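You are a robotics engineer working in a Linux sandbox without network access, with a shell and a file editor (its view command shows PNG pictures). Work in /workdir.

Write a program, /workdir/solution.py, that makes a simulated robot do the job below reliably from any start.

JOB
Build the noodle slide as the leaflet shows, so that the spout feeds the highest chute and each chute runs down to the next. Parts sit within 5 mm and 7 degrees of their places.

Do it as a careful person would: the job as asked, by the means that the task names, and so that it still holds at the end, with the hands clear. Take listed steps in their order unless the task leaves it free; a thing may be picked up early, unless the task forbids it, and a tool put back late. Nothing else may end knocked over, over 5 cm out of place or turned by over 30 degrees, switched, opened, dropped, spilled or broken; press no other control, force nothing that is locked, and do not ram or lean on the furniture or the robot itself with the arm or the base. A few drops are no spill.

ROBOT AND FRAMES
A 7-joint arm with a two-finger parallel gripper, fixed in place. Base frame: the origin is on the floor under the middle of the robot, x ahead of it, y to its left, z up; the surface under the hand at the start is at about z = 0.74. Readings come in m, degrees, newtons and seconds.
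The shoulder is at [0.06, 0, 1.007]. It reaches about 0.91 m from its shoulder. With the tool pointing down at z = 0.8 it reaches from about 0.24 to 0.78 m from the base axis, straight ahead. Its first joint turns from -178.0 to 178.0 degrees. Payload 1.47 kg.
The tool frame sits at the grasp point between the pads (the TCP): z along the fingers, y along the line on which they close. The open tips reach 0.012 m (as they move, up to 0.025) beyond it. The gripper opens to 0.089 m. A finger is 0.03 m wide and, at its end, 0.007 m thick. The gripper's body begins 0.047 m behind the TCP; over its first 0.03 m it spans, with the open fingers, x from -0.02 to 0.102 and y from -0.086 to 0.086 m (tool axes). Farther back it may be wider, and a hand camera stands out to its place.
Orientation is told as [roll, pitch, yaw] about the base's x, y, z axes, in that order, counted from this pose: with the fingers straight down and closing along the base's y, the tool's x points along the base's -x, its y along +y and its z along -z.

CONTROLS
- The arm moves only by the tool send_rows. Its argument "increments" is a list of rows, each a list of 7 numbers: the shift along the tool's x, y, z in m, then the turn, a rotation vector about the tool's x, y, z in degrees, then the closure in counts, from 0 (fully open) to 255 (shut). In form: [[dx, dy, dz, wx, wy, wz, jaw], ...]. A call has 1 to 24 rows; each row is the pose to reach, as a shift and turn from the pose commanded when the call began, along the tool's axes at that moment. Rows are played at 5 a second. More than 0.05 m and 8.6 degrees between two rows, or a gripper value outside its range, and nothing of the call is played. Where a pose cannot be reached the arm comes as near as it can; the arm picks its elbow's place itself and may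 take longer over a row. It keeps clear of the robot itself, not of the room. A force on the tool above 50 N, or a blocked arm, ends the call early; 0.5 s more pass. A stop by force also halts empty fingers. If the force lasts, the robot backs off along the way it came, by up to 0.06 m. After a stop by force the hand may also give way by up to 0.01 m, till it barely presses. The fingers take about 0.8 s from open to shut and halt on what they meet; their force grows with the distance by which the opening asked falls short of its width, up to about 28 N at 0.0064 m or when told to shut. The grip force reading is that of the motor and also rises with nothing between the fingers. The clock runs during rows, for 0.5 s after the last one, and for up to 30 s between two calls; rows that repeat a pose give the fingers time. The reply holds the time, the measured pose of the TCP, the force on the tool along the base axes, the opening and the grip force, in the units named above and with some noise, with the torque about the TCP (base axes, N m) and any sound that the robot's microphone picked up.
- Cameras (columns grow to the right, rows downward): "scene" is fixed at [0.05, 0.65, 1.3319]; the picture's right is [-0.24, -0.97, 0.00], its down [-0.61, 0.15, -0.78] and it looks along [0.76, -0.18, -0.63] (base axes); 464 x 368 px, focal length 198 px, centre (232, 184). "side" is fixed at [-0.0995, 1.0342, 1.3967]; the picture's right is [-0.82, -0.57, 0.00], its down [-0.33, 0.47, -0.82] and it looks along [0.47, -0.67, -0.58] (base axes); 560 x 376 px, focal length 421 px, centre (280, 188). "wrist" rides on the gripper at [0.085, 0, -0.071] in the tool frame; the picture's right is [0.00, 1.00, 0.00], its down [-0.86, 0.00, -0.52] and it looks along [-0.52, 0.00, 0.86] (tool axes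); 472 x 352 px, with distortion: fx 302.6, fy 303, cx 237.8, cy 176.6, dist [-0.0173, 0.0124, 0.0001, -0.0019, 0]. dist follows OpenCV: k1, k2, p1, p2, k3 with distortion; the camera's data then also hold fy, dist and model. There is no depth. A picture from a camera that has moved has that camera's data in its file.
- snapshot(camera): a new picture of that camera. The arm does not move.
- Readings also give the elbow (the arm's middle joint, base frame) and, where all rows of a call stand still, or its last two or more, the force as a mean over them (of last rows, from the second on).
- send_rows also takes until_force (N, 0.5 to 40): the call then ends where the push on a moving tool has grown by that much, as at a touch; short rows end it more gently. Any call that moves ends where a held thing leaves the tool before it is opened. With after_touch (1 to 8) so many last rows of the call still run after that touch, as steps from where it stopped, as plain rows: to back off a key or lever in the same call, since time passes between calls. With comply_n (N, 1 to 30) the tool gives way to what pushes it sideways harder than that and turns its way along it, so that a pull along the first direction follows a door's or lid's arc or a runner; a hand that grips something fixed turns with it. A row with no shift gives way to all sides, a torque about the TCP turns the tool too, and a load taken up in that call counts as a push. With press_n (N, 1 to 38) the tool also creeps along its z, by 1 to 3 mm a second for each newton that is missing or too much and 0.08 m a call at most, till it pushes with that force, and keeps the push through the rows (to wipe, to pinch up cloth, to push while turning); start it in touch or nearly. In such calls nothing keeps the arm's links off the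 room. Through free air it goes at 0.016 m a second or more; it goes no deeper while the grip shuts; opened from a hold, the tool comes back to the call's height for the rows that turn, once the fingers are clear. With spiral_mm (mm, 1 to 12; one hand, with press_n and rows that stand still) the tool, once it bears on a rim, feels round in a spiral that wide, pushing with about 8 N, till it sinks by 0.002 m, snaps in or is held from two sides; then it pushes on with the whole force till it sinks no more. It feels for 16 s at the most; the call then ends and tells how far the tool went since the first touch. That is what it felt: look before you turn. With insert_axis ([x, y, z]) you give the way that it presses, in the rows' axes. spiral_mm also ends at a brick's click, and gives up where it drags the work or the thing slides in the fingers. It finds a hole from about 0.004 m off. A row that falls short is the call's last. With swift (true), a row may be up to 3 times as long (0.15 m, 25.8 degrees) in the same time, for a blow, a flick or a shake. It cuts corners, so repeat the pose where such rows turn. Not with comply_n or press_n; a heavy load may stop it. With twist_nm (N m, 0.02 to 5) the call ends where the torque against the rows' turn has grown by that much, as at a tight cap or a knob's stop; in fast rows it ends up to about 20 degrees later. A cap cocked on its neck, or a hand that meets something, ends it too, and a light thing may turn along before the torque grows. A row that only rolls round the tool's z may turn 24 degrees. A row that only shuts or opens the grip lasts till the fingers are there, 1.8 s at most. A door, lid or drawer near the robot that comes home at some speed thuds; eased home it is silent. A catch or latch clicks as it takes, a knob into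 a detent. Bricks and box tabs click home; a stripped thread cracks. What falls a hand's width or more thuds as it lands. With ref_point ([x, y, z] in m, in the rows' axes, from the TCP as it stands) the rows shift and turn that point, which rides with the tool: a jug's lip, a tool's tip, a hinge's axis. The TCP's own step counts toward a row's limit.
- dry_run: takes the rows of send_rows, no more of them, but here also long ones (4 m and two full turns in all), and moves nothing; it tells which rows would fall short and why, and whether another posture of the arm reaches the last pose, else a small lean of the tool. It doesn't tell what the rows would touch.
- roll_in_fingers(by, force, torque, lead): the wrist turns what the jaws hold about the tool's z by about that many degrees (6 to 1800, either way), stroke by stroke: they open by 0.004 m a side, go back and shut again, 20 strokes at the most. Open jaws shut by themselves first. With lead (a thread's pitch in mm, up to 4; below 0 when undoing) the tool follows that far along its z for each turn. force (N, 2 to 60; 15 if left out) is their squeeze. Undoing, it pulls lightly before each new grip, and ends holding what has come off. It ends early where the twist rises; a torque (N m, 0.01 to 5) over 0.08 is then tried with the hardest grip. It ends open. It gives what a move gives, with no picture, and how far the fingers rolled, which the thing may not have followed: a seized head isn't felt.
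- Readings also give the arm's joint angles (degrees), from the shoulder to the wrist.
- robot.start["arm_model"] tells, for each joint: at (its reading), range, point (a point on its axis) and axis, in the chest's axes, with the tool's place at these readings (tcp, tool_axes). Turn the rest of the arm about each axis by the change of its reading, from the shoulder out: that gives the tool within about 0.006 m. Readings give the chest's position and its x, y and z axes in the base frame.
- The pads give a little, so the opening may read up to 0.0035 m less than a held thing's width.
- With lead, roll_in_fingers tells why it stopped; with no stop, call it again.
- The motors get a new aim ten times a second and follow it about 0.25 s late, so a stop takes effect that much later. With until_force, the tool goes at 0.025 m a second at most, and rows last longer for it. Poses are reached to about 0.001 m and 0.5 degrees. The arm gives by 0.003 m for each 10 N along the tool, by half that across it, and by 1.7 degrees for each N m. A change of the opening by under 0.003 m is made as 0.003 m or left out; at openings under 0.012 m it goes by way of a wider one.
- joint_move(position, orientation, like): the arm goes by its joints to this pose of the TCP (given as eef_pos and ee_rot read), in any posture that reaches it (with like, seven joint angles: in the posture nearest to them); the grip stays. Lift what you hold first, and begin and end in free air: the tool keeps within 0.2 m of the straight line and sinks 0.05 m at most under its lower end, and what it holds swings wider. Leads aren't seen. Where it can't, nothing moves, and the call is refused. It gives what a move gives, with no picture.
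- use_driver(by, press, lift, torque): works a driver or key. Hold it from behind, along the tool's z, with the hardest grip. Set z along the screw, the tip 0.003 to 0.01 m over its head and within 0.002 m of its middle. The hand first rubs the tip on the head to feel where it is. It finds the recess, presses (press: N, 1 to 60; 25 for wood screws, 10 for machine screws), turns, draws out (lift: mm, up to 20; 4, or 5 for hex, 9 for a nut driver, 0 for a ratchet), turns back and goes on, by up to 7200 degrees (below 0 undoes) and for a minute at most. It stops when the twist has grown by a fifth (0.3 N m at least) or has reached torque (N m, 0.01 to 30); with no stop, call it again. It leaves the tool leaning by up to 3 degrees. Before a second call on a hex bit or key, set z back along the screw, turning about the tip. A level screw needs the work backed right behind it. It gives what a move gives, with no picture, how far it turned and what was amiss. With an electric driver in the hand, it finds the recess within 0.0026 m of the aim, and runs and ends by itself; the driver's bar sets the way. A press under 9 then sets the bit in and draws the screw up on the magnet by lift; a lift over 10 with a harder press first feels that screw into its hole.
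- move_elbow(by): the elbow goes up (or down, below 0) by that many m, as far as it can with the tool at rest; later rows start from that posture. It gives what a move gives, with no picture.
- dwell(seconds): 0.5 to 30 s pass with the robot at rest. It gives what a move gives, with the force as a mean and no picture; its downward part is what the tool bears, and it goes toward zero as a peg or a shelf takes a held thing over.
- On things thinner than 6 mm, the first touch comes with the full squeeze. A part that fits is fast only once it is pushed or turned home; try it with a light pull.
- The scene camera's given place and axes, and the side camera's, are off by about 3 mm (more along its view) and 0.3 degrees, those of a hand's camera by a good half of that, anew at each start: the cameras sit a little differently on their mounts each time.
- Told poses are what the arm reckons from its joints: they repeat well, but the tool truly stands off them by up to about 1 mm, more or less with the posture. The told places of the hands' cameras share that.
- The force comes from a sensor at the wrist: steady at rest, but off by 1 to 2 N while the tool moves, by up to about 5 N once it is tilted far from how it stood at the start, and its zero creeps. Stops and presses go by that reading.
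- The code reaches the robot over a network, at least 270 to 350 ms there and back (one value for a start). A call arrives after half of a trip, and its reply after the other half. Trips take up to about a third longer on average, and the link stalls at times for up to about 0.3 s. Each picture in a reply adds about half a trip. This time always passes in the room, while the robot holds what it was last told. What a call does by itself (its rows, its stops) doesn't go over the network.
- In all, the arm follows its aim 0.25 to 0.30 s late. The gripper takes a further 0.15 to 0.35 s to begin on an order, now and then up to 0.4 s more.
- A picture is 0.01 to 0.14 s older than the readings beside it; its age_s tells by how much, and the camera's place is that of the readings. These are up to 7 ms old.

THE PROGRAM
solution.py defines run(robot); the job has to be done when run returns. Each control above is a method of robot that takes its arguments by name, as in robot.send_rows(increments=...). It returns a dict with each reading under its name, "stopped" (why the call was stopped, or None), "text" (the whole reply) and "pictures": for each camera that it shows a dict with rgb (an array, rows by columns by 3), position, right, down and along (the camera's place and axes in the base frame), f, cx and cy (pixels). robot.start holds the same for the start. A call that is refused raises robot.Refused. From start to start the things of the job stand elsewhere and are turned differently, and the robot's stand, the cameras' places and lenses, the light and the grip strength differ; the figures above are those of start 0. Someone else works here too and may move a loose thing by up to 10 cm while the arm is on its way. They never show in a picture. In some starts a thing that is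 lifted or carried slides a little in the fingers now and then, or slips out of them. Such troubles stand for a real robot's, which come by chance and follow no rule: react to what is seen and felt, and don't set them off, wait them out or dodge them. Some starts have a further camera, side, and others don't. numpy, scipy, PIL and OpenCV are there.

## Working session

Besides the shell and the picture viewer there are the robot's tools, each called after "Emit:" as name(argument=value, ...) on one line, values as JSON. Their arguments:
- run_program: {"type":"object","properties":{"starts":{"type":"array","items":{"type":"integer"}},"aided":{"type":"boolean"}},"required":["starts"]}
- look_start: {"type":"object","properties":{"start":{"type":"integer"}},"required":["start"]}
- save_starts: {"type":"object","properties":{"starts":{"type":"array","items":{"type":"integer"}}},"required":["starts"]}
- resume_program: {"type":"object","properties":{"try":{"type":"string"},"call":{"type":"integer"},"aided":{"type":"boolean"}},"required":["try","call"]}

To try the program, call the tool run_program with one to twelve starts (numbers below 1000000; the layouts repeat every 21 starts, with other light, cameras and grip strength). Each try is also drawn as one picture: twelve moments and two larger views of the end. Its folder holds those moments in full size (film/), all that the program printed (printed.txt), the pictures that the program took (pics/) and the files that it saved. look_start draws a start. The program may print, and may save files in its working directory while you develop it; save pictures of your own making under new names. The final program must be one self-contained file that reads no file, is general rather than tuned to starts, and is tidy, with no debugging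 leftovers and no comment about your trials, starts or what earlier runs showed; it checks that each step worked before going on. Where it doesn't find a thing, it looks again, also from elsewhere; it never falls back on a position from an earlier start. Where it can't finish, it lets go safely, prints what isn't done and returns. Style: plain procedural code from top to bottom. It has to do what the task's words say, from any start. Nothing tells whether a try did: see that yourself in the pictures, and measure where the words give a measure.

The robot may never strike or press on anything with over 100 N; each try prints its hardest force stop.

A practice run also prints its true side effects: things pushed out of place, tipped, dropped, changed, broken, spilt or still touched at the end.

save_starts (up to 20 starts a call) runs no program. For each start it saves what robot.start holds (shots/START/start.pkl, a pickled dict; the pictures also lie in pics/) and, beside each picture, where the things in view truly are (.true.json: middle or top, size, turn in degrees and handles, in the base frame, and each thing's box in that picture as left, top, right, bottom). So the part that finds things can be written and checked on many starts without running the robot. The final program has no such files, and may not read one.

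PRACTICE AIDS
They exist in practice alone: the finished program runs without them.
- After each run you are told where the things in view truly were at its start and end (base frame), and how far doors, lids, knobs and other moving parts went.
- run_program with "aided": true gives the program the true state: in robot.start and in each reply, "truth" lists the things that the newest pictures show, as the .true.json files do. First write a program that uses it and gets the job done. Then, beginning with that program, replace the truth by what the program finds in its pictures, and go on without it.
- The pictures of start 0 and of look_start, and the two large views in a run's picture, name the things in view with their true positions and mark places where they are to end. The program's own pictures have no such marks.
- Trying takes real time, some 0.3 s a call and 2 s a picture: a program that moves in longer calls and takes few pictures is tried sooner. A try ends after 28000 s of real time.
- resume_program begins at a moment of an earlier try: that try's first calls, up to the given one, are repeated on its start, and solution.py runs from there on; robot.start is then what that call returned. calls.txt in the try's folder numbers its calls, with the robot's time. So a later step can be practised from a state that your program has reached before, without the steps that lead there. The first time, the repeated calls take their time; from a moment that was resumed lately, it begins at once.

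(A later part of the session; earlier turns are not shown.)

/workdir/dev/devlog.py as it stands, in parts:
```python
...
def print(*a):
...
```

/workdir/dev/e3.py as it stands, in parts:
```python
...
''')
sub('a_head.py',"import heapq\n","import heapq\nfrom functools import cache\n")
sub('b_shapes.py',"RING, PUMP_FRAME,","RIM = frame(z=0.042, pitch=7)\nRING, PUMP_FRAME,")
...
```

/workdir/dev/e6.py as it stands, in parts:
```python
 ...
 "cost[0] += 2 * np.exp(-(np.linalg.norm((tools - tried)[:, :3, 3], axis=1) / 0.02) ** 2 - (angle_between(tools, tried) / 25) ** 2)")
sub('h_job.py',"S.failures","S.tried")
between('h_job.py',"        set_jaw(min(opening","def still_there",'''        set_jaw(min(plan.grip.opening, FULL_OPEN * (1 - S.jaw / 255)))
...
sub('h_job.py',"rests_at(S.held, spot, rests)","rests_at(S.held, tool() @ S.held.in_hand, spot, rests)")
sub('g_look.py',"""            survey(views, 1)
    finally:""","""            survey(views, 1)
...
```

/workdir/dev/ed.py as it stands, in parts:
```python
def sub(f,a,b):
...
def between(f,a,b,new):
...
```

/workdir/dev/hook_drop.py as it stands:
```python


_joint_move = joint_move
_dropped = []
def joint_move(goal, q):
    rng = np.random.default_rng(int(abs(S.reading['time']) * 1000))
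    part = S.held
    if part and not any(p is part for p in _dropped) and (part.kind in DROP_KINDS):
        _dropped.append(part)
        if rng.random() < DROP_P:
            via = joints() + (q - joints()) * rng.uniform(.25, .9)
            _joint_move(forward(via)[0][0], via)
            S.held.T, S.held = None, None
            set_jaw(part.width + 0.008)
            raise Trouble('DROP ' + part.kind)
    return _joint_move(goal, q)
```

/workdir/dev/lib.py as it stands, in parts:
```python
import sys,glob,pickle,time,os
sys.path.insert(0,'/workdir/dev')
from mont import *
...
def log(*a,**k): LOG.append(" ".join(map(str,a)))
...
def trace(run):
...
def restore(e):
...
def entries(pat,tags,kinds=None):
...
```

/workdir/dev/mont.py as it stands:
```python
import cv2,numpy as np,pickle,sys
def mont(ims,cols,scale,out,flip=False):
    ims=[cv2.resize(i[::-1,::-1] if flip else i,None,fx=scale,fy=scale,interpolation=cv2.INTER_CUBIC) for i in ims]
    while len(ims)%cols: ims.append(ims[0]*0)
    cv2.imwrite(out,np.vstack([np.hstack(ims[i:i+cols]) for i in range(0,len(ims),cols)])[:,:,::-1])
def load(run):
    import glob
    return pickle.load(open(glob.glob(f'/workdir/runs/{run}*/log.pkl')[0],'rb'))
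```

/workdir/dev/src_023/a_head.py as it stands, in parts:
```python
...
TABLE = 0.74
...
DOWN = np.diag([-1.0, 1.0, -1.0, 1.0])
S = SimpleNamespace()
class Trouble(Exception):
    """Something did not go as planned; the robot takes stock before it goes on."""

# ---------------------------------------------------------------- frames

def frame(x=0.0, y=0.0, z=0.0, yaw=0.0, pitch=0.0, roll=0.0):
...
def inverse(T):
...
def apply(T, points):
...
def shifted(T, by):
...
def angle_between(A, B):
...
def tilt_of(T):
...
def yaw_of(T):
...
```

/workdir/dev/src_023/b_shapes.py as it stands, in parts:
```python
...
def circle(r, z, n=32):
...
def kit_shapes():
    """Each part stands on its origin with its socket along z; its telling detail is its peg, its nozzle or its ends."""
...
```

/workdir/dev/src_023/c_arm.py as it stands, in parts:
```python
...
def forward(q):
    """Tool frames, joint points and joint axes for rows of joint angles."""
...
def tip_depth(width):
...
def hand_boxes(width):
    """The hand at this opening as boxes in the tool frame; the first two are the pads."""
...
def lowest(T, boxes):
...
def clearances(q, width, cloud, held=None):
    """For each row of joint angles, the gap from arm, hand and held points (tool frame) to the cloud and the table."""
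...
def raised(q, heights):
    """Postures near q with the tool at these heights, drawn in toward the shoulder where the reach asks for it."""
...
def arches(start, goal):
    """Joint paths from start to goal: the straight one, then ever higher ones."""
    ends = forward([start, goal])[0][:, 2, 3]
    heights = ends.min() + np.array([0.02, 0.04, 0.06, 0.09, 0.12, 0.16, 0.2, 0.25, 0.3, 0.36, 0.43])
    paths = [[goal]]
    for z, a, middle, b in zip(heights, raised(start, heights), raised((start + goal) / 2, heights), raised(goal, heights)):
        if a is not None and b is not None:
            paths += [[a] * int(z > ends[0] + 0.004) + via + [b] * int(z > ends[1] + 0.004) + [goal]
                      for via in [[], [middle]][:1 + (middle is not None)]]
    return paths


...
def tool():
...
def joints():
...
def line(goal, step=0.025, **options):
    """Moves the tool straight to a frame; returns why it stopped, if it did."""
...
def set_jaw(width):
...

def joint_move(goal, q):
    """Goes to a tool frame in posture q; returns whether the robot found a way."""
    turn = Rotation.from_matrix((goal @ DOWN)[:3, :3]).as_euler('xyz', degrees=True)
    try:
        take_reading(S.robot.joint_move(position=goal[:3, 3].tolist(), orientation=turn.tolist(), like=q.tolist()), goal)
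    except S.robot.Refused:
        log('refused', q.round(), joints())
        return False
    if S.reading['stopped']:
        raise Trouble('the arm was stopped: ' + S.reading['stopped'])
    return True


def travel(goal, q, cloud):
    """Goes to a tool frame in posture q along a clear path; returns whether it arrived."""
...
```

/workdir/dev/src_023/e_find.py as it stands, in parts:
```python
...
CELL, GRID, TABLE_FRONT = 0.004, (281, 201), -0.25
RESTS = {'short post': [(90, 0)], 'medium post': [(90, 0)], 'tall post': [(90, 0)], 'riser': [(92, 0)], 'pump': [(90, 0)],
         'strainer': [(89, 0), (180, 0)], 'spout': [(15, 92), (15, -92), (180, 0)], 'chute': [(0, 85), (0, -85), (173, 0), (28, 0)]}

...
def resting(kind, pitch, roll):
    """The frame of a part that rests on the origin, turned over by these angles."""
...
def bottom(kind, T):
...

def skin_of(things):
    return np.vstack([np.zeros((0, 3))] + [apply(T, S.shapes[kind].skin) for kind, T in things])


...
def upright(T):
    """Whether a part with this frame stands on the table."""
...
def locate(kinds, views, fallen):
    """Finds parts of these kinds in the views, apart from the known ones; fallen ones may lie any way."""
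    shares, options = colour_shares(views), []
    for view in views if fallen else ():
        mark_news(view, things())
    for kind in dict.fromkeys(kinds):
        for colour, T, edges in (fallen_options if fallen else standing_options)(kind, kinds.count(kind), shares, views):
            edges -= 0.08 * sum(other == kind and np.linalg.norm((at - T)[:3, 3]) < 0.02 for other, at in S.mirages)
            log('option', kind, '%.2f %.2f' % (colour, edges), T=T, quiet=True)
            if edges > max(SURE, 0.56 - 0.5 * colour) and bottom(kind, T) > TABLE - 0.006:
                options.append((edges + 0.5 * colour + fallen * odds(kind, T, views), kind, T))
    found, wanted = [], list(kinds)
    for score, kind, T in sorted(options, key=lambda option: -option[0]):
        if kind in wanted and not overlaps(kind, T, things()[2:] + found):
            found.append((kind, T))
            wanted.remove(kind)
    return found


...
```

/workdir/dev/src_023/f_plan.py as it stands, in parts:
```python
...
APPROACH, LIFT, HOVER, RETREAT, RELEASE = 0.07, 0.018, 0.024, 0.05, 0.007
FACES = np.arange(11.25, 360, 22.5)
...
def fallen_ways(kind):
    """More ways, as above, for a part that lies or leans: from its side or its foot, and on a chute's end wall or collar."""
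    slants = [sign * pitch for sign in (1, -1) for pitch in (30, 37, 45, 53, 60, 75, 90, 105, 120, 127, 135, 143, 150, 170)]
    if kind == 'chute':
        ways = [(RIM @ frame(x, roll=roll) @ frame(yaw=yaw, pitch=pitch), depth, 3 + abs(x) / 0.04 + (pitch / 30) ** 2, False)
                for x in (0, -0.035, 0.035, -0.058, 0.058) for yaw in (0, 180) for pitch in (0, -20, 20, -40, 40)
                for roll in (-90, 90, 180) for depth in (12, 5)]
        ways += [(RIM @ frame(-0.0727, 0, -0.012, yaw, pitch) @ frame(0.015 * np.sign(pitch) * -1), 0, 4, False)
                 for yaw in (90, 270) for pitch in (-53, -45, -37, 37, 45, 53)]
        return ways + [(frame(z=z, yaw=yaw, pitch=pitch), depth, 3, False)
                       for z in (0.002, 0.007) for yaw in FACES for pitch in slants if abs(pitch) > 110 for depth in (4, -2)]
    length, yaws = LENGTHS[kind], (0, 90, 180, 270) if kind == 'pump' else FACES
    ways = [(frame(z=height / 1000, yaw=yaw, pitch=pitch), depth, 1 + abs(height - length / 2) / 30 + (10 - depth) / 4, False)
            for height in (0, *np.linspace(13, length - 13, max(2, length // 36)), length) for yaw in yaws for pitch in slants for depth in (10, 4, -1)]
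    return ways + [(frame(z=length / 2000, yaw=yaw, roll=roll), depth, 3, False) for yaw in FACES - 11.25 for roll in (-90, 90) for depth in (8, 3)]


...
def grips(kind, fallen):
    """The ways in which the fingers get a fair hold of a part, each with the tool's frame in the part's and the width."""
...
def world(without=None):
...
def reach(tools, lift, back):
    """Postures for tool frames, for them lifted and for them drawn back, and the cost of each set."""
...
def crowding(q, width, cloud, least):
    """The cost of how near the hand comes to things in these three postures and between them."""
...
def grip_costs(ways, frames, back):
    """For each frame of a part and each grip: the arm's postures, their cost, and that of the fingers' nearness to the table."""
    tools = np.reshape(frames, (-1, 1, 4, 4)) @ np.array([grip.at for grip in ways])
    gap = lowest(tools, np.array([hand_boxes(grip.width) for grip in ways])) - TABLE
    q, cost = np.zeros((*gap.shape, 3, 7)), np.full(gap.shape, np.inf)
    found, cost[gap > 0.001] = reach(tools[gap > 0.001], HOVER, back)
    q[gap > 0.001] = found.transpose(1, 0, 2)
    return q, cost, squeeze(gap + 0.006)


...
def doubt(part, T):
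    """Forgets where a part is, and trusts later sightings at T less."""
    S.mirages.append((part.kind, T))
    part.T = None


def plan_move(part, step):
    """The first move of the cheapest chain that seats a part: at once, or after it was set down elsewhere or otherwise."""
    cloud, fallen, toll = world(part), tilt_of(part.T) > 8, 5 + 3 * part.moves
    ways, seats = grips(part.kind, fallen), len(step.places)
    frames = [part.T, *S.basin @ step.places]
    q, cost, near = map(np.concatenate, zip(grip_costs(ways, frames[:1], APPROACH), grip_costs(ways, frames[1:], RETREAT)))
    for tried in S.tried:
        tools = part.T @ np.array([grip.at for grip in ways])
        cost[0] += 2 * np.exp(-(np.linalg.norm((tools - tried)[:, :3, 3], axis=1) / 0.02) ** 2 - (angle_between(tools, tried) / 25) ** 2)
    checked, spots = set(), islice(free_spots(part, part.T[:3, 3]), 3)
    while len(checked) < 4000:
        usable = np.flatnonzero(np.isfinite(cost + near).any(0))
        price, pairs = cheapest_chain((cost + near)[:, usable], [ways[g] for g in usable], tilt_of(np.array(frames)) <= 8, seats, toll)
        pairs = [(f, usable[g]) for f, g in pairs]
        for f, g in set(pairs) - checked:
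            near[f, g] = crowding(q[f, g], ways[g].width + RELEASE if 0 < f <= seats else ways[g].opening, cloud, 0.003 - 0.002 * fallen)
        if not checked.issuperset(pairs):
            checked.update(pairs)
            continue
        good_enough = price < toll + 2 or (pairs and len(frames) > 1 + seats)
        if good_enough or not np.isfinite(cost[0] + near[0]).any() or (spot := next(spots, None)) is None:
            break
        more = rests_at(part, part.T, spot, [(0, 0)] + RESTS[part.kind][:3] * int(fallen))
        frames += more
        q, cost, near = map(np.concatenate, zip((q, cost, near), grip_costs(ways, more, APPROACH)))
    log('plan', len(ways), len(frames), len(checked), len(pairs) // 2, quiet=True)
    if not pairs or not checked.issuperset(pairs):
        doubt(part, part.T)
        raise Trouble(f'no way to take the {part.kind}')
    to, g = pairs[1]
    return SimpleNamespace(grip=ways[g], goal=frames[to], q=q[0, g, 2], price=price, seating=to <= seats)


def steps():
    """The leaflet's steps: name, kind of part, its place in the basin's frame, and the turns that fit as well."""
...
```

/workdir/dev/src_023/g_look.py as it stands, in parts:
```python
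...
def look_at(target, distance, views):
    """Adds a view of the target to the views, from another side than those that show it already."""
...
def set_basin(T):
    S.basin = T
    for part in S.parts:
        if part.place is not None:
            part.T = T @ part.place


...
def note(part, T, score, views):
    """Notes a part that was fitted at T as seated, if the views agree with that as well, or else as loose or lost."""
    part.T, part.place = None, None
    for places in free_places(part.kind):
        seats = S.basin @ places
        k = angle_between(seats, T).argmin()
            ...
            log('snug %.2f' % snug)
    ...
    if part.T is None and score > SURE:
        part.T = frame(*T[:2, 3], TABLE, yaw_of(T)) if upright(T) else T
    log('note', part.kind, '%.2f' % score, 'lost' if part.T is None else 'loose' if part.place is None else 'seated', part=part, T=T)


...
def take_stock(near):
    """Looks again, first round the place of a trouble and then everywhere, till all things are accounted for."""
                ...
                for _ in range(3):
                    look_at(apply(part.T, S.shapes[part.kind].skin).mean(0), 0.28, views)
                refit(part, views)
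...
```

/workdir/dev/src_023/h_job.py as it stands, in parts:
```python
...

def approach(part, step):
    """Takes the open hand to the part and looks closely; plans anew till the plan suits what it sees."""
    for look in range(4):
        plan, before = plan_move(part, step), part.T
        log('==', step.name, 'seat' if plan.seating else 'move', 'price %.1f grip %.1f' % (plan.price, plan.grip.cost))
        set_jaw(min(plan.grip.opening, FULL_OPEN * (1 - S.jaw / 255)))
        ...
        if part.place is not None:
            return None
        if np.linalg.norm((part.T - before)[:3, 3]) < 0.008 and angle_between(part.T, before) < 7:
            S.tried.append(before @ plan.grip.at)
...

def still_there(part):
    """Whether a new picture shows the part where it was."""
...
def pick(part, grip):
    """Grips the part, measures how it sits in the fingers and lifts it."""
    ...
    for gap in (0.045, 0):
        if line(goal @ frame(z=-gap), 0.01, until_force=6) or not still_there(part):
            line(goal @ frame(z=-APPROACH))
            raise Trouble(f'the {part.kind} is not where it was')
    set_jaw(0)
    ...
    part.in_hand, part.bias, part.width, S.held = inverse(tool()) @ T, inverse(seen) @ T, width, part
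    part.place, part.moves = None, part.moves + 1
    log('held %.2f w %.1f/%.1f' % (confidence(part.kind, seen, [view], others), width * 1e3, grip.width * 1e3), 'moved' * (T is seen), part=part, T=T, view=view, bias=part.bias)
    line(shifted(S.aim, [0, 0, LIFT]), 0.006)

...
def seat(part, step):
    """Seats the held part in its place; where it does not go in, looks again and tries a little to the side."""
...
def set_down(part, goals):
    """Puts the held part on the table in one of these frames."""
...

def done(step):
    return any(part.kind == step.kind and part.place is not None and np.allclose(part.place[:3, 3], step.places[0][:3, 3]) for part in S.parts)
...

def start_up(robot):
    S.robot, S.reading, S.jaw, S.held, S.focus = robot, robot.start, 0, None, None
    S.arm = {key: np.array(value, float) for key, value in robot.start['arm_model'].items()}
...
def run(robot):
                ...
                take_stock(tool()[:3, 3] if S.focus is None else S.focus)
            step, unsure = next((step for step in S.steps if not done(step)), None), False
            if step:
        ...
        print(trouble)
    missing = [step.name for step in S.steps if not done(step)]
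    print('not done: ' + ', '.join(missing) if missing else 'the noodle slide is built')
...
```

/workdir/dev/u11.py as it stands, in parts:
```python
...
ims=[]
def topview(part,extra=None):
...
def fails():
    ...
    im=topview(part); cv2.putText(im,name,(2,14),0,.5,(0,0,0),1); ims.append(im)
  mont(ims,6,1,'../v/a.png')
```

```bash
cd /workdir/dev; cat > /tmp/e.py <<'E'
import sys; sys.path.insert(0,'/workdir/dev')
from ed import *
between('c_arm.py','    paths = [[goal]]\n','    return paths','''    paths, up, down = [[goal]], [], []
    for z, a, middle, b in zip(heights, raised(start, heights), raised((start + goal) / 2, heights), raised(goal, heights)):
        up = [a] if a is not None and z > ends[0] + 0.004 else up
        down = [b] if b is not None and z > ends[1] + 0.004 else down
        paths += [up + via + down + [goal] for via in [[], [middle]][:1 + (middle is not None)]]
''')
sub('c_arm.py','''def joint_move(goal, q):
    """Goes to a tool frame in posture q; returns whether the robot found a way."""''','''def joint_move(goal, q, splits=2):
    """Goes to a tool frame in posture q, by halves if the robot refuses the whole; returns whether it arrived."""''')
sub('c_arm.py','''        log('refused', q.round(), joints())
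        return False
''','''        log('refused', splits, q.round(), joints())
        via = (joints() + q) / 2
        return splits > 0 and joint_move(forward(via)[0][0], via, splits - 1) and joint_move(goal, q, splits - 1)
''')
sub('h_job.py','''    part.place, part.moves = None, part.moves + 1
''','''    part.place, part.moves = None, part.moves + 1
    S.clutter = S.clutter[cKDTree(skin_of([(part.kind, T)])[:, :2]).query(S.clutter[:, :2])[0] > 0.015]
''')
E
python /tmp/e.py; sed -i 's/^def joint_move(goal, q):/def joint_move(goal, q, splits=2):/; s/    return _joint_move(goal, q)/    return _joint_move(goal, q, splits)/' hook_drop.py; cat u9.py u10.py u12.py; ./rec.sh 023_start57 | cut -c1-2500
```

```text
from lib import *
S.shapes=kit_shapes(); S.mirages=[]; S.tried=[]
def solve_part(part,step):
    out=[]
    for k in range(5):
        t0=time.time()
        try: p=plan_move(part,step)
        except Trouble as t: out.append('FAIL(%s %.0fs)'%(LOG[-1][5:],time.time()-t0)); return out
        dt=time.time()-t0
        out.append(('S' if p.seating else 'M%d'%tilt_of(p.goal))+':%.1f'%p.price+('/%.0fs'%dt if dt>2.5 else ''))
        part.T=p.goal; part.moves+=1
        if p.seating: part.place=inverse(S.basin)@p.goal; break
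    return out
if __name__=='__main__':
  for e in entries(sys.argv[1],('survey',)):
    for p in S.parts: p.moves=0
    res=[]
    for step in S.steps:
        part=min([p for p in S.parts if p.kind==step.kind and p.place is None],key=lambda p:np.linalg.norm(p.T[:2,3]-S.shoulder[:2]))
        res.append('>'.join(solve_part(part,step)))
    print(e['id'][:6],' '.join(res),flush=True)
  for k in RESTS: t0=time.time(); n=len(grips(k,False)),len(grips(k,True)); print(k,n,'%.0f'%(time.time()-t0),end='; ')
from u9 import *
rng=np.random.default_rng(int(sys.argv[2])); kinds=sys.argv[3].split(',') if len(sys.argv)>3 else None
for e in entries(sys.argv[1],('survey',)):
    res=[]
    for p in S.parts: p.moves=0
    for step in S.steps:
        part=min([p for p in S.parts if p.kind==step.kind and p.place is None],key=lambda p:np.linalg.norm(p.T[:2,3]-S.shoulder[:2]))
        home=part.T
        if (kinds is None and rng.random()<.5) or (kinds and step.kind in kinds):
            cloud=world(part); skin=S.shapes[part.kind].skin
            for tr in range(200):
                rest=RESTS[part.kind][rng.integers(len(RESTS[part.kind]))]; s=rng.uniform(0,1.1)**2
                xy=home[:2,3]*(1-s)+s*(S.basin@step.places[0])[:2,3]+rng.normal(0,.04,2)
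                T=frame(*xy,TABLE,rng.uniform(0,360))@resting(part.kind,*rest)
                if part.kind in PEGS or part.kind in('riser','strainer'): T=T@frame(yaw=rng.uniform(0,360))
                inb=(abs(apply(inverse(S.basin),np.r_[xy,TABLE])[:2])<(.13,.1)).all()
                if inb: T=shifted(T,[0,0,.009])
                if cloud.query(apply(T,skin))[0].min()>.0012 and apply(inverse(S.area)@T,skin)[:,1].min()>TABLE_FRONT: break
            part.T=T; res.append('%s%d%s r%.2f '%(step.kind[:3],tilt_of(T),'B'*int(inb),np.linalg.norm(xy-S.shoulder[:2]))+'>'.join(solve_part(part,step)))
            if 'FAIL' in res[-1]: part.T=T; pickle.dump((e['id'],[(p.kind,p.T,p.place) for p in S.parts],[i for i,p in enumerate(S.parts) if p is part][0],step),open('/tmp/fail_%s_%s.pkl'%(e['id'][4:6],step.name[:3]),'wb'))
        part.place=step.places[0]; part.T=S.basin@part.place
    print(e['id'][4:6],' | '.join(res),flush=True)
from u11 import *
for name,part,step in fails(): print(name,'>'.join(solve_part(part,step)),end=' | ',flush=True)
 108 survey|145 gap -3.4 |146 hand 0.57 slid 3.4 [1,0,0] y-35|283 DROP medium post|474 == medium post move 12.2 grip 5.5|618 put [0,-3,0] y0|697 DROP spout|726 no way to take the spout|774 note spout 0.72 [1,0,0] y0 t2/0|774 no way to take the spout|823 no way to take the spout|874 note spout 0.71 [1,0,0] y0 t2/0|874 no way to take the spout|1103 no spout in sight|1180 note spout 0.69 [31,-20,-4] y-167 t178/0|1219 no way to take the spout|1348 note spout 0.42 [-3,-6,3] y1 t61/0|1386 note spout 0.43 [-3,-4,3] y1 t44/0|1386 no way to take the spout|1470 note spout 0.45 [3,-1,13] y-2 t160/0|1510 no way to take the spout|1587 note spout 0.70 [32,-8,-4] y-126 t179/0|1623 note spout 0.61 [31,-21,1] y-166 t3/0|1623 == spout move 22.8 grip 3.1|1634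 note spout 0.65 [32,-7,0] y-123|1634 == spout move 20.6 grip 2.3|1639 note spout 0.67 [32,-11,1] y-134|1639 == spout move 20.8 grip 2.3|1644 no way to take the spout|1848 no spout in sight|2049 no spout in sight|2132 note spout 0.68 [30,-22,-4] y-172 t178/0|2173 no way to take the spout|2204 note spout 0.71 [30,-22,-4] y-173 t177/0|2241 note spout 0.68 [29,-22,-3] y-170 t179/0|2241 == spout move 51.9 grip 3.9|2255 refused [140. 51. -89. 148. -21. -23. 75.] [ 96.2 30.4 -45.9 100.|2255 refused [119. 41. -65. 124. -13. 15. 56.] [ 96.2 30.4 -45.9 100.9|2255 refused [121. 38. -69. 123. -14. 18. 55.] [ 96.2 30.4 -45.9 100.9|2255 no way to the spout|2289 note spout 0.74 [1,0,0] y0 t2/0|2289 no way to take the spout|2433 note spout 0.36 lost [212,-39,118] y-178 t75/0|2491 no spout in sight|2491 not done: spout|2491 end
```

```bash
cd /workdir/dev; cat > w2.py <<'E'
from u11 import *
L=trace('023_start57')
for x in L:
    if x['clutter'] is not None: S.clutter=x['clutter']
    if x['txt'].startswith(' 774 note spout'): break
restore(x)
for p in S.parts: p.moves=1
part=S.parts[-1]; print(part.kind, rv(inverse(S.basin)@part.T))
pickle.dump(('023s57',[(p.kind,p.T,p.place) for p in S.parts],9,S.steps[9]),open('/tmp/fail_57_real.pkl','wb'))
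for name,part,step in fails():
    im=topview(part); cv2.putText(im,name,(2,14),0,.5,(0,0,0),1); ims.append(im)
mont(ims,7,.85,'../v/a.png')
E
python w2.py; python u12.py
```

```text
spout [ -71.7 -121.8    0.2   -0.    -0.  -130.9]
30_spo M91:42.6/6s>M0:27.0/3s>S:5.4 | 32_spo FAIL(2434 146 314 0 10s) | 42_spo FAIL(2434 146 159 0 10s) | 47_pum M89:30.6/13s>M0:20.0/6s>S:4.2 | 48_pum M0:23.2/6s>S:6.6 | 48_spo FAIL(2434 146 287 0 11s) | 49_chu M85:30.7/11s>M0:16.7/4s>S:0.2/5s | 49_sho M89:32.2/11s>M0:18.3/6s>S:0.9 | 50_ris FAIL(5622 77 526 0 25s) | 50_sho M89:28.4/7s>M0:18.7/6s>S:0.9 | 51_sho FAIL(4522 29 243 0 6s) | 52_spo FAIL(2434 146 911 0 20s) | 57_real FAIL(184 14 222 0 3s) | 
```

View /workdir/v/a.png

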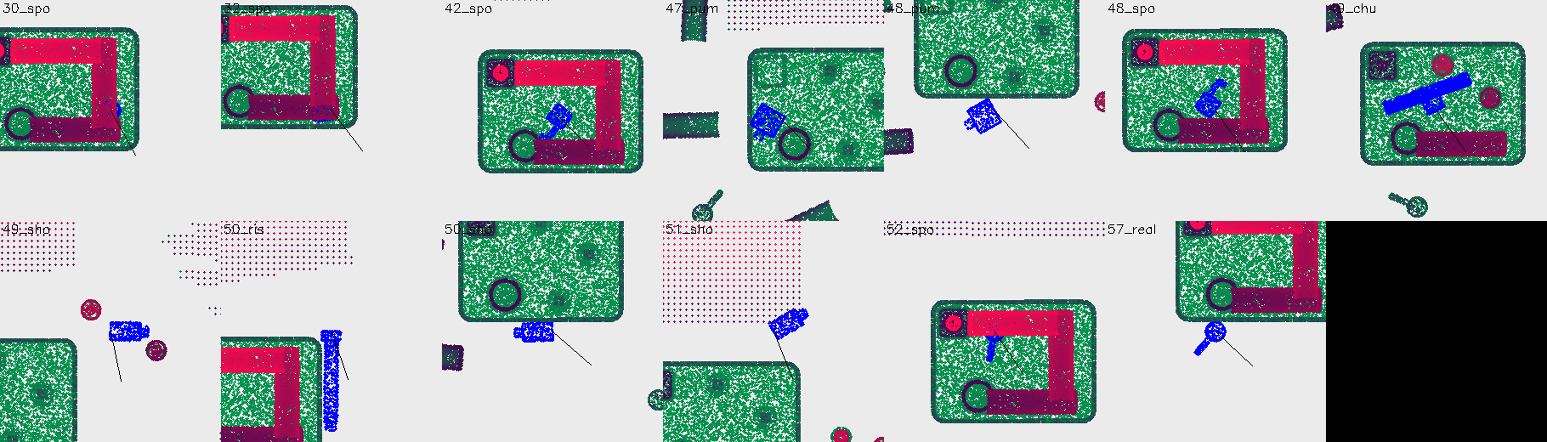

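```bash
cd /workdir/dev; ./rec.sh 023_start58 | tr '|' '\n' | grep -A40 "DROP spout" | paste -sd'|'; cat > w3.py <<'E'
from lib import *
from scipy.spatial import ConvexHull
for e in entries('021,023',('note','put'),('spout',)):
    if e['T'] is not None and tilt_of(e['T'])>10 and ' lost' not in e['txt']: print(e['id'],e['T'][2,:3].round(2),round((bottom('spout',e['T'])-TABLE)*1e3,1),e['txt'][5:70])
for k in RESTS:
    print(k,[resting(k,*r)[2,:3].round(2).tolist() for r in RESTS[k]])
P=S.shapes['spout'].triangles.reshape(-1,3); h=ConvexHull(P)
for c in (np.array([.002,0,.017]),np.array([.006,0,.018])):
    out=set()
    for eq,s in zip(h.equations,h.simplices):
        p=c-eq[:3]*(eq[:3]@c+eq[3]); w=np.linalg.lstsq(np.vstack([P[s].T,np.ones(3)]),np.r_[p,1],rcond=None)[0]
        if w.min()>=0: out.add(tuple((-eq[:3]).round(2)))
    print(c,np.array(sorted(out)).tolist())
E
python w3.py
```

```text
1365 DROP spout|1394 note spout 0.72 [1,0,-1] y1 t94/95|1425 note spout 0.73 [0,0,-1] y1 t95/95|1425 == spout move 37.0 grip 3.9|1439 note spout 0.80 [0,-1,-1] y1 t94/95|1451 held 0.70 w 31.2/31.9 [-1,-1,-1] y0 t94/95|1468 note spout 0.71 [-1,0,0] y1 t93/95|1468 put [-1,0,0] y1 t93/95|1468 == spout move 42.4 grip 3.0|1477 note spout 0.74 [0,0,0] y1 t94/95|1489 held 0.72 w 32.0/32.0 [0,0,0] y-1 t95/96|1506 note spout 0.74 [0,-1,1] y1 t94/95|1506 put [0,-1,1] y1 t94/95|1506 == spout move 48.0 grip 3.0|1517 note spout 0.80 [0,0,1] y1 t95/95|1529 held 0.78 w 32.0/32.0 [0,0,1] y1 t94/95|1539 gap 7.1 |1544 note spout 0.75 [0,-1,0] y1 t93/95|1544 put [0,-1,0] y1 t93/95|1544 == spout move 53.8 grip 3.0|1556 note spout 0.72 [-1,-1,0] y0 t94/95|1567 held 0.74 w 32.0/32.0 [0,0,0] y0 t94/95|1583 note spout 0.73 [0,-1,1] y0 t94/95|1583 put [0,-1,1] y0 t94/95|1583 == spout move 36.2 grip 3.9|1595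 note spout 0.74 [0,-1,0] y-1 t95/95|1607 held 0.65 w 29.3/31.9 [0,-1,0] y-1 t95/95|1611 refused [ 51. 8. -6. 147. -93. 54. 150.] [ 22.9 42.6 0.8 79.4 -5.|1614 refused [ 51. 4. -6. 148. -91. 55. 147.] [ 22.9 41.1 0.9 78.6 -5.|1668 hand 0.66 slid 3.6 [0,1,-1] y0 t3/3|1714 the noodle slide is built|1714 end
023s55@1071 [-0.23  0.97 -0.09] -1.0 note spout 0.75 loose err [0, -1, 0] yaw 0 tilt 95/95
023s55@1109 [-0.23  0.97 -0.09] -0.7 note spout 0.74 loose err [0, -1, 0] yaw 0 tilt 95/95
023s55@1125 [-0.24  0.97 -0.1 ] -0.4 note spout 0.79 loose err [0, -1, 0] yaw 0 tilt 96/95
023s55@1161 [-0.25  0.97 -0.07] -0.1 note spout 0.75 loose err [-1, 0, 0] yaw 1 tilt 94/95
023s55@1161 [-0.25  0.97 -0.07] -0.1 put err [-1, 0, 0] yaw 1 tilt 94/95
023s55@1171 [-0.24  0.97 -0.08] -1.0 note spout 0.78 loose err [-1, -1, -1] yaw -0 tilt 95/95
023s56@1524 [-0.22 -0.73 -0.65] 1.1 note spout 0.61 loose err [1222, -269, 745] yaw -19 tilt 130/95
023s56@2322 [0.79 0.1  0.6 ] 39.4 note spout 0.51 loose err [1471, 187, 803] yaw -6 tilt 53/95
023s56@2915 [-0.29  0.83 -0.47] 6.1 note spout 0.53 loose err [1294, -171, 749] yaw -152 tilt 118/95
023s57@1180 [ 0.03 -0.03 -1.  ] -4.8 note spout 0.69 loose err [31, -20, -4] yaw -167 tilt 178/0
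023s57@1348 [0.02 0.87 0.49] -2.4 note spout 0.42 loose err [-3, -6, 3] yaw 1 tilt 61/0
023s57@1386 [-0.    0.7   0.72] -3.6 note spout 0.43 loose err [-3, -4, 3] yaw 1 tilt 44/0
023s57@1470 [ 0.31 -0.13 -0.94] 4.2 note spout 0.45 loose err [3, -1, 13] yaw -2 tilt 160/0
023s57@1587 [ 0.02 -0.   -1.  ] -4.6 note spout 0.70 loose err [32, -8, -4] yaw -126 tilt 179/0
023s57@2132 [ 0.01 -0.03 -1.  ] -4.7 note spout 0.68 loose err [30, -22, -4] yaw -172 tilt 178/0
023s57@2204 [ 0.02 -0.04 -1.  ] -4.8 note spout 0.71 loose err [30, -22, -4] yaw -173 tilt 177/0
023s57@2241 [ 0.01 -0.   -1.  ] -3.8 note spout 0.68 loose err [29, -22, -3] yaw -170 tilt 179/0
023s58@1394 [-0.24  0.97 -0.07] -0.9 note spout 0.72 loose err [1, 0, -1] yaw 1 tilt 94/95
023s58@1425 [-0.23  0.97 -0.08] -1.0 note spout 0.73 loose err [0, 0, -1] yaw 1 tilt 95/95
023s58@1439 [-0.24  0.97 -0.08] -1.1 note spout 0.80 loose err [0, -1, -1] yaw 1 tilt 94/95
023s58@1468 [-0.25  0.97 -0.06] -1.1 note spout 0.71 loose err [-1, 0, 0] yaw 1 tilt 93/95
023s58@1468 [-0.25  0.97 -0.06] -1.1 put err [-1, 0, 0] yaw 1 tilt 93/95
023s58@1477 [-0.24  0.97 -0.08] -0.9 note spout 0.74 loose err [0, 0, 0] yaw 1 tilt 94/95
023s58@1506 [-0.24  0.97 -0.07] -0.6 note spout 0.74 loose err [0, -1, 1] yaw 1 tilt 94/95
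023s58@1506 [-0.24  0.97 -0.07] -0.6 put err [0, -1, 1] yaw 1 tilt 94/95
023s58@1517 [-0.24  0.97 -0.08] -0.7 note spout 0.80 loose err [0, 0, 1] yaw 1 tilt 95/95
023s58@1544 [-0.26  0.96 -0.05] -0.8 note spout 0.75 loose err [0, -1, 0] yaw 1 tilt 93/95
023s58@1544 [-0.26  0.96 -0.05] -0.8 put err [0, -1, 0] yaw 1 tilt 93/95
023s58@1556 [-0.24  0.97 -0.07] -1.2 note spout 0.72 loose err [-1, -1, 0] yaw 0 tilt 94/95
023s58@1583 [-0.24  0.97 -0.07] -0.3 note spout 0.73 loose err [0, -1, 1] yaw 0 tilt 94/95
023s58@1583 [-0.24  0.97 -0.07] -0.3 put err [0, -1, 1] yaw 0 tilt 94/95
023s58@1595 [-0.23  0.97 -0.08] -1.3 note spout 0.74 loose err [0, -1, 0] yaw -1 tilt 95/95
short post [[-1.0, 0.0, 0.0]]
medium post [[-1.0, 0.0, 0.0]]
tall post [[-1.0, 0.0, 0.0]]
riser [[-1.0, 0.0, -0.03]]
pump [[-1.0, 0.0, 0.0]]
strainer [[-1.0, 0.0, 0.02], [-0.0, 0.0, -1.0]]
spout [[-0.26, 0.97, -0.03], [-0.26, -0.97, -0.03], [-0.0, 0.0, -1.0]]
chute [[0.0, 1.0, 0.09], [-0.0, -1.0, 0.09], [-0.12, 0.0, -0.99], [-0.47, 0.0, 0.88]]
[0.002 0.    0.017] [[-0.26, -0.76, -0.6], [-0.26, 0.76, -0.6], [-0.25, -0.97, 0.0], [-0.25, 0.97, 0.0], [-0.0, 0.0, -1.0], [0.0, 0.0, 1.0], [0.62, -0.51, -0.6], [0.62, 0.51, -0.6], [0.63, -0.77, -0.0], [0.63, 0.77, -0.0], [0.71, -0.38, -0.6], [0.71, 0.38, -0.6], [0.77, -0.63, 0.0], [0.77, -0.23, -0.6], [0.77, 0.23, -0.6], [0.77, 0.63, 0.0], [0.8, -0.08, -0.6], [0.8, 0.08, -0.6], [0.88, -0.47, 0.0], [0.88, 0.47, 0.0], [0.96, -0.29, -0.0], [0.96, 0.29, -0.0], [1.0, -0.1, -0.0], [1.0, 0.1, 0.0]]
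[0.006 0.    0.018] [[-0.26, -0.76, -0.6], [-0.26, 0.76, -0.6], [-0.25, -0.97, 0.0], [-0.25, 0.97, 0.0], [-0.0, 0.0, -1.0], [0.0, 0.0, 1.0], [1.0, -0.1, -0.0], [1.0, 0.1, 0.0]]
```

```bash
cd /workdir/dev; sed -i "s/'spout': \[(15, 92), (15, -92)/'spout': [(14, 95), (14, -95)/" ../src/e_find.py; cat > w4.py <<'E'
from lib import *
import lib
S.shapes=kit_shapes()
def report(ways,n=14):
    A=frame(z=TABLE)@resting('spout',14,95); B=frame(z=TABLE); out=[]
    for g in ways:
        b=hand_boxes(g.width); a,c=A@g.at,B@g.at
        ga,gc=lowest(a,b)-TABLE,lowest(c,b)-TABLE
        if min(ga,gc)>.001 and max(a[2,2],c[2,2])<-.3: out.append((round(min(ga,gc)*1e3,1),round(180-tilt_of(a)),round(180-tilt_of(c)),round(g.width*1e3,1),round(g.cost,2),g.at[:3,1].round(2).tolist(),g.at[:3,2].round(2).tolist(),(apply(g.at,np.array([0,0,tip_depth(g.width)]))*1e3).round().tolist()))
    print(len(ways),len(out))
    for o in sorted(out,reverse=True)[:n]: print(o)
report(grips('spout',True))
# richer family
def fw(kind):
    return [(frame(x/1000,y/1000,z/1000,yaw=yaw,pitch=p),d,0,False) for x in (0,) for y in(0,) for z in (8,12,16,20,24) for yaw in np.arange(11.25,360,11.25) for p in (-60,-53,-45,-37,-30,30,37,45,53,60) for d in (14,10,7,4,1,-2)]
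lib.fallen_ways=fw; lib.standing_ways=lambda k:[]; grips.cache_clear()
report(grips('spout',True),30)
E
python w4.py
```

```text
Traceback (most recent call last):
  File "/workdir/dev/w4.py", line 12, in <module>
    report(grips('spout',True))
           ~~~~~^^^^^^^^^^^^^^
  File "/workdir/src/f_plan.py", line 55, in grips
    end_on = np.exp(-(np.linalg.norm(unit((at @ S.mount - middle)[:3, 3])[:2]) / 0.35) ** 2) * (kind in (*PEGS, 'riser'))
                                                ^^^^^^^
AttributeError: 'types.SimpleNamespace' object has no attribute 'mount'
```

```bash
cd /workdir/dev; sed -i 's/^S.shapes=kit_shapes()/trace("023_start58")/' w4.py; python w4.py
```

```text
2434 1
(np.float64(1.2), 40, 60, np.float64(31.9), np.float64(3.85), [-0.83, -0.56, 0.0], [0.48, -0.72, -0.5], [-0.0, 1.0, 19.0])
2762 2
(np.float64(2.2), 40, 60, np.float64(31.9), np.float64(0.0), [-0.83, -0.56, 0.0], [0.48, -0.72, -0.5], [-1.0, 1.0, 17.0])
(np.float64(1.8), 40, 60, np.float64(31.9), np.float64(0.0), [-0.83, -0.56, 0.0], [0.48, -0.72, -0.5], [-1.0, 1.0, 21.0])
```

```bash
cd /workdir/dev; python - <<'E'
s=open('w4.py').read()
s=s.replace("for z in (8,12,16,20,24) for yaw in np.arange(11.25,360,11.25) for p in (-60,-53,-45,-37,-30,30,37,45,53,60) for d in (14,10,7,4,1,-2)","for z in range(-8,44,4) for yaw in FACES for p in (-70,-65,-60,-53,-45,-37,-30,-23,23,30,37,45,53,60,65,70) for d in (22,18,14,10,7,4,1,-2,-5,-8)").replace("report(grips('spout',True))\n","")
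open('w4.py','w').write(s)
E
python w4.py | sed 's/np.float64//g'
```

```text
9474 6
((4.5), 40, 60, (31.8), (0.0), [-0.83, -0.56, 0.0], [0.48, -0.72, -0.5], [-2.0, 4.0, 19.0])
((2.7), 46, 53, (31.8), (0.0), [-0.83, -0.56, -0.0], [0.44, -0.66, -0.6], [-4.0, 5.0, 17.0])
((2.2), 40, 60, (31.9), (0.0), [-0.83, -0.56, 0.0], [0.48, -0.72, -0.5], [-1.0, 1.0, 17.0])
((1.8), 40, 60, (31.9), (0.0), [-0.83, -0.56, 0.0], [0.48, -0.72, -0.5], [-1.0, 1.0, 21.0])
((1.5), 40, 60, (31.9), (0.0), [-0.83, -0.56, 0.0], [0.48, -0.72, -0.5], [-2.0, 4.0, 14.0])
((1.4), 60, 37, (31.9), (0.0), [0.83, 0.56, 0.0], [0.33, -0.5, -0.8], [-3.0, 4.0, 10.0])
```

```bash
cd /workdir/dev; cat > /tmp/e.py <<'E'
import sys; sys.path.insert(0,'/workdir/dev')
from ed import *
sub('a_head.py','''# ---------------------------------------------------------------- frames''','''class Hemmed(Trouble):
    """The hand has no room to take a part."""


# ---------------------------------------------------------------- frames''')
# middles and mirages
sub('e_find.py','''def skin_of(things):''','''def middle_of(kind, T):
    return apply(T, S.shapes[kind].skin.mean(0))


def skin_of(things):''')
sub('e_find.py','np.linalg.norm((at - T)[:3, 3]) < 0.02 for other, at in S.mirages','np.linalg.norm(at - middle_of(kind, T)) < 0.02 for other, at in S.mirages')
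sub('f_plan.py','S.mirages.append((part.kind, T))','S.mirages.append((part.kind, middle_of(part.kind, T)))')
sub('g_look.py','look_at(apply(part.T, S.shapes[part.kind].skin).mean(0), 0.28, views)','look_at(middle_of(part.kind, part.T), 0.28, views)')
sub('g_look.py',"part.T = frame(*T[:2, 3], TABLE, yaw_of(T)) if upright(T) else T","part.T = frame(*T[:2, 3], TABLE, yaw_of(T)) if upright(T) else shifted(T, [0, 0, max(0, TABLE - bottom(part.kind, T))])")
# grips
sub('f_plan.py','''    return ways + [(frame(z=length / 2000,''','''    if kind == 'spout':
        ways += [(frame(x, 0, 0.02, yaw, pitch), depth, 3, False)
                 for x in (0.034, 0.042) for yaw in (0, 180) for pitch in range(-90, 181, 15) for depth in (10, 4)]
    return ways + [(frame(z=length / 2000,''')
sub('f_plan.py',"from its side or its foot, and on a chute's end wall or collar.","from its side or its foot, on a chute's end wall or collar, on a nozzle.")
sub('f_plan.py',"reach(tools[gap > 0.001], HOVER, back)\n    q[gap > 0.001]","reach(tools[gap > 0], HOVER, back)\n    q[gap > 0]")
sub('f_plan.py',"found, cost[gap > 0.001]","found, cost[gap > 0]")
between('f_plan.py','def plan_move','    frames = [part.T','''def plan_move(part, step, direct, awkward):
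    """The first move of the cheapest chain that seats a part: at once if direct, or after it was set down elsewhere or otherwise."""
    cloud, toll = world(part), 5 + 3 * part.moves
    ways, seats = grips(part.kind, awkward), len(step.places)
''')
sub('f_plan.py',"[ways[g] for g in usable], tilt_of(np.array(frames)) <= 8, seats, toll)","[ways[g] for g in usable], standing, seats, toll)")
sub('f_plan.py',"        usable = np.flatnonzero(np.isfinite(cost + near).any(0))\n","        usable, standing = np.flatnonzero(np.isfinite(cost + near).any(0)), tilt_of(np.array(frames)) <= 8\n        standing[0] &= direct\n")
sub('f_plan.py',"0.003 - 0.002 * fallen","0.003 - 0.002 * awkward")
sub('f_plan.py',"RESTS[part.kind][:3] * int(fallen))","RESTS[part.kind][:3] * int(tilt_of(part.T) > 8))")
sub('f_plan.py','''        doubt(part, part.T)
        raise Trouble(f'no way to take the {part.kind}')
''','''        return None
''')
sub('h_job.py','def approach(part, step):','def approach(part, step, direct):')
sub('h_job.py','''        plan, before = plan_move(part, step), part.T
''','''        before = part.T
        plan = (tilt_of(before) <= 8 and plan_move(part, step, direct, False)) or plan_move(part, step, direct, True)
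        if not plan:
            raise Hemmed(f'no way to take the {part.kind}')
''')
sub('h_job.py',"        if part.place is not None:\n            return None","        if direct and part.place is not None:\n            return None")
sub('h_job.py',"        if line(goal @ frame(z=-gap), 0.01, until_force=6) or not still_there(part):\n","        line(goal @ frame(z=-gap), 0.01, until_force=6)\n        if (inverse(goal) @ tool())[2, 3] < -gap - 0.003 or not still_there(part):\n")
between('h_job.py','def done(step):','def start_up','''def seated(step):
    """The part that sits in a step's place, if any."""
    return next((part for part in S.parts if part.kind == step.kind and part.place is not None
                 and np.allclose(part.place[:3, 3], step.places[0][:3, 3])), None)


def move(part, direct):
    """Moves a part once: into its place if direct and if that can be done, or else to where it can be gripped better."""
    step = next(step for step in S.steps if step.kind == part.kind and (seated(step) is part or not seated(step)))
    S.focus = part.T[:3, 3]
    plan = approach(part, step, direct)
    if plan:
        pick(part, plan.grip)
        S.focus = None
        seat(part, step) if plan.seating else set_down(part, [plan.goal])
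        if part.T is None or (plan.seating and part.place is None):
            raise Trouble(f'the {part.kind} did not stay in its place')


def strokes(part):
    """Short level ways that take a part away from the things beside it, the best first."""
    skin, cloud = apply(part.T, S.shapes[part.kind].skin[::4]), world(part).data
    beside, ways = cKDTree(cloud[cloud[:, 2] > skin[:, 2].min() + 0.005]), circle(0.028, 0, 16)
    start, half, end = (np.array([beside.query(skin + way * share)[0].min() for way in ways]) for share in (0, 0.5, 1))
    inland = apply(inverse(S.area), skin.mean(0) + ways)[:, 1] > TABLE_FRONT + 0.04
    return [ways[k] for k in np.argsort(-end) if inland[k] and half[k] > start[k] + 0.003 and end[k] > start[k] + 0.008]


def drag(part):
    """Draws a low part toward open space with the tips of the shut fingers on its top; returns whether there was a way."""
    skin, cloud = apply(part.T, S.shapes[part.kind].skin), world(part)
    top = skin[(skin[:, 2] - 0.2 * np.linalg.norm((skin - skin.mean(0))[:, :2], axis=1)).argmax()]
    for stroke in strokes(part) if np.ptp(skin[:, 2]) < 0.06 else ():
        tools = np.array([frame(*top, np.degrees(np.arctan2(stroke[1], stroke[0])) + yaw, pitch, roll) @ DOWN @ frame(z=-tip_depth(0))
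                          for yaw in (0, 180) for pitch in (0, -10, 10) for roll in (0, -20, 20, -40, 40)])
        (q, cost), (ends, more) = reach(tools, HOVER, APPROACH), reach(shifted(tools, stroke), HOVER, RETREAT)
        cost += more + (180 - tilt_of(tools)) / 10
        for k in np.flatnonzero(np.isfinite(cost)):
            cost[k] += crowding(q[:, k], 0, cloud, 0.002) + crowding(ends[:, k], 0, cloud, 0.002)
        if np.isfinite(cost.min()):
            goal = tools[cost.argmin()]
            set_jaw(0)
            if travel(goal @ frame(z=-APPROACH), q[2, cost.argmin()], world()):
                if not line(shifted(goal, [0, 0, 0.012]), 0.01, until_force=5) and line(shifted(goal, [0, 0, -0.008]), 0.003, until_force=3):
                    line(shifted(S.aim, stroke), 0.003, press_n=3, insert_axis=(-goal[2, :3]).tolist())
                log('drag', (stroke * 1e3).round(), part=part, T=part.T)
                line(S.aim @ frame(z=-RETREAT), 0.008)
                part.T = None
                take_stock(top)
                return True
    return False


def make_room(part):
    """One move that helps a hemmed-in part into the open: its own, a drag, a neighbour's, or undoing the last step."""
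    footprint = cKDTree(apply(part.T, S.shapes[part.kind].skin)[:, :2])
    near = [other for other in S.parts if other is not part and other.T is not None
            and footprint.query(apply(other.T, S.shapes[other.kind].skin)[:, :2])[0].min() < 0.07]
    movers = [part] + sorted((other for other in near if other.place is None), key=lambda other: footprint.query(other.T[:2, 3])[0])
    if any(other.place is not None for other in near):
        movers.append(next(filter(None, map(seated, reversed(S.steps)))))
    for mover in movers:
        try:
            move(mover, False)
            S.hemmed = None if mover is part else part
            return
        except Hemmed:
            if mover is part and drag(part):
                return
    doubt(part, part.T)
    raise Trouble(f'no way to take the {part.kind}')


def do_step(step):
    """Makes the next move toward a step."""
    if S.hemmed and S.hemmed.T is not None and S.hemmed.place is None:
        return make_room(S.hemmed)
    loose = [part for part in S.parts if part.kind == step.kind and part.T is not None and part.place is None]
    if not loose:
        raise Trouble(f'no {step.kind} in sight')
    part = min(loose, key=lambda part: np.linalg.norm(part.T[:2, 3] - S.shoulder[:2]))
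    try:
        S.hemmed = None
        move(part, True)
    except Hemmed:
        S.hemmed = part


''')
sub('h_job.py','S.held, S.focus = robot, robot.start, 0, None, None','S.held, S.focus, S.hemmed = robot, robot.start, 0, None, None, None')
sub('h_job.py','if not done(step)), None), False','if not seated(step)), None), False')
sub('h_job.py','if not done(step)]','if not seated(step)]')
E
python /tmp/e.py; ./build.sh dev; python - <<'E'
s=open('u9.py').read()
s=s.replace("""        try: p=plan_move(part,step)
        except Trouble as t: out""","""        p=(tilt_of(part.T)<=8 and plan_move(part,step,True,False)) or plan_move(part,step,True,True)
        if not p: out""")
open('u9.py','w').write(s)
E
cat > w5.py <<'E'
from u11 import *
import lib
class Stop(Exception): pass
def fake_move(part,direct):
    step = next(step for step in S.steps if step.kind == part.kind and (seated(step) is part or not seated(step)))
    p=(tilt_of(part.T)<=8 and plan_move(part,step,direct,False)) or plan_move(part,step,direct,True)
    if not p: raise Hemmed('')
    out.append('%s%s:%s%.0f'%(part.kind[:3],'*'*(part.place is not None),'S' if p.seating else 'M%d/'%tilt_of(p.goal),p.price))
    part.T=p.goal; part.moves+=1; part.place=step.places[angle_between(S.basin@step.places,p.goal).argmin()] if p.seating else None
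lib.move=fake_move; lib.set_jaw=lambda w:0; lib.travel=lambda *a:True
def fake_line(goal,step=0,**o):
    if 'press_n' in o: S.stroke=(goal-S.aim)[:3,3]; out.append('drag%s t%.0f'%((S.stroke*1e3).round(),180-tilt_of(S.last)))
    S.last=goal; return step==.003
lib.line=fake_line
def fake_stock(near): S.hemmed.T=shifted(S.keep,S.stroke*.6); S.keep=S.hemmed.T
lib.take_stock=fake_stock
def play(part,step):
    out.clear(); S.hemmed=None; S.aim=np.eye(4); S.keep=part.T; t0=time.time()
    try:
        for k in range(25):
            if seated(step): break
            do_step(next(s for s in S.steps if not seated(s)))
    except Trouble as t: out.append('FAIL '+str(t))
    return '>'.join(out)+' %.0fs'%(time.time()-t0)
out=[]
if __name__=='__main__':
  for i,(name,part,step) in enumerate(fails()):
    if i%2==int(sys.argv[1]): print(name,play(part,step),flush=True)
E
(OMP_NUM_THREADS=1 python w5.py 0 > /tmp/a0 2>&1 &  OMP_NUM_THREADS=1 timeout 570 python w5.py 1 > /tmp/a1 2>&1; wait); cat /tmp/a0 /tmp/a1
```

```text
1739 lines
30_spo spo:M94/43>spo:M0/26>spo:S5 9s
42_spo ris*:M0/14>chu*:M0/5>chu*:M0/5>chu*:M0/5>spo:M94/31>chu:S0>chu:S1>chu:S0>ris:S5>spo:M0/24>spo:S4 85s
48_pum pum:M0/23>pum:S7 9s
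49_chu chu:M85/31>chu:M0/17>chu:S0 16s
50_ris drag[ -0. -28.   0.] t10>ris:M0/21>ris:S2 62s
51_sho FAIL no way to take the short post 15s
57_real spo:M0/13>spo:S4 5s
32_spo ris*:M0/12>chu*:M0/5>chu*:M0/5>chu*:M0/5>tal*:M0/5>med*:M0/5>sho*:M0/9>FAIL no way to take the spout 123s
47_pum pum:M89/31>pum:M0/20>pum:S4 18s
48_spo ris*:M0/23>chu*:M0/6>chu*:M0/6>chu*:M0/5>spo:M94/36>chu:S0>chu:S0>chu:S1>ris:S9>spo:M0/27>spo:S6 86s
49_sho sho:M89/32>sho:M0/18>sho:S1 23s
50_sho sho:M89/28>sho:M0/19>sho:S1 19s
52_spo ris*:M0/12>chu*:M0/5>spo:M180/42>chu:S0>ris:S4>spo:M179/46>spo:M94/43>spo:M0/28>spo:S2 107s
```

```bash
cd /workdir/dev; cat > w6.py <<'E'
from w5 import *
for name,part,step in fails():
    if name not in('32_spo','51_sho'): continue
    if name=='32_spo':
        for p in S.parts[2:9]: p.T=p.place=None
    print(name,rv(inverse(S.basin)@part.T),part.T[2,:3].round(2),np.linalg.norm(part.T[:2,3]-S.shoulder[:2]))
    st=strokes(part); print(np.round(st,3).tolist())
    skin, cloud = apply(part.T, S.shapes[part.kind].skin), world(part)
    top = skin[(skin[:, 2] - 0.2 * np.linalg.norm((skin - skin.mean(0))[:, :2], axis=1)).argmax()]
    print('top',top,cloud.query(top)[0], cloud.query(skin)[0].min())
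    for stroke in st[:2]:
        tools = np.array([frame(*top, np.degrees(np.arctan2(stroke[1], stroke[0])) + yaw, pitch, roll) @ DOWN @ frame(z=-tip_depth(0))
                          for yaw in (0, 180) for pitch in (0, -10, 10) for roll in (0, -20, 20, -40, 40)])
        q,cost=reach(tools,HOVER,APPROACH); print(cost.round(1)); print(np.round([min(clearances(q[:,k],0,cloud)) if np.isfinite(cost[k]) else -1 for k in range(30)],3))
E
python w6.py
```

```text
32_spo [ 94.7 -74.7  25.  -79.2 -68.4  83.7] [-0.26 -0.97 -0.03] 0.4569937594831458
[]
top [0.4218 0.2933 0.7812] 0.02758784672603967 0.0015540667773282209
51_sho [  93.7  152.8   15.8 -109.5  -23.1 -106.2] [ 0.99 -0.11  0.  ] 0.7445171089646956
[[-0.026, -0.011, 0.0]]
top [0.7638 0.2515 0.7716] 0.012290885403325697 0.001798147949985404
[inf inf inf inf inf inf inf inf inf inf 0.4 1.6 1.1 inf inf inf inf inf inf inf inf 2.9 3.2 inf inf inf inf inf inf inf]
[-1.    -1.    -1.    -1.    -1.    -1.    -1.    -1.    -1.    -1.    -0.012 -0.014 -0.006 -1.    -1.    -1.    -1.    -1.    -1.    -1.    -1.    -0.002 -0.003 -1.    -1.    -1.    -1.    -1.
 -1.    -1.   ]
```

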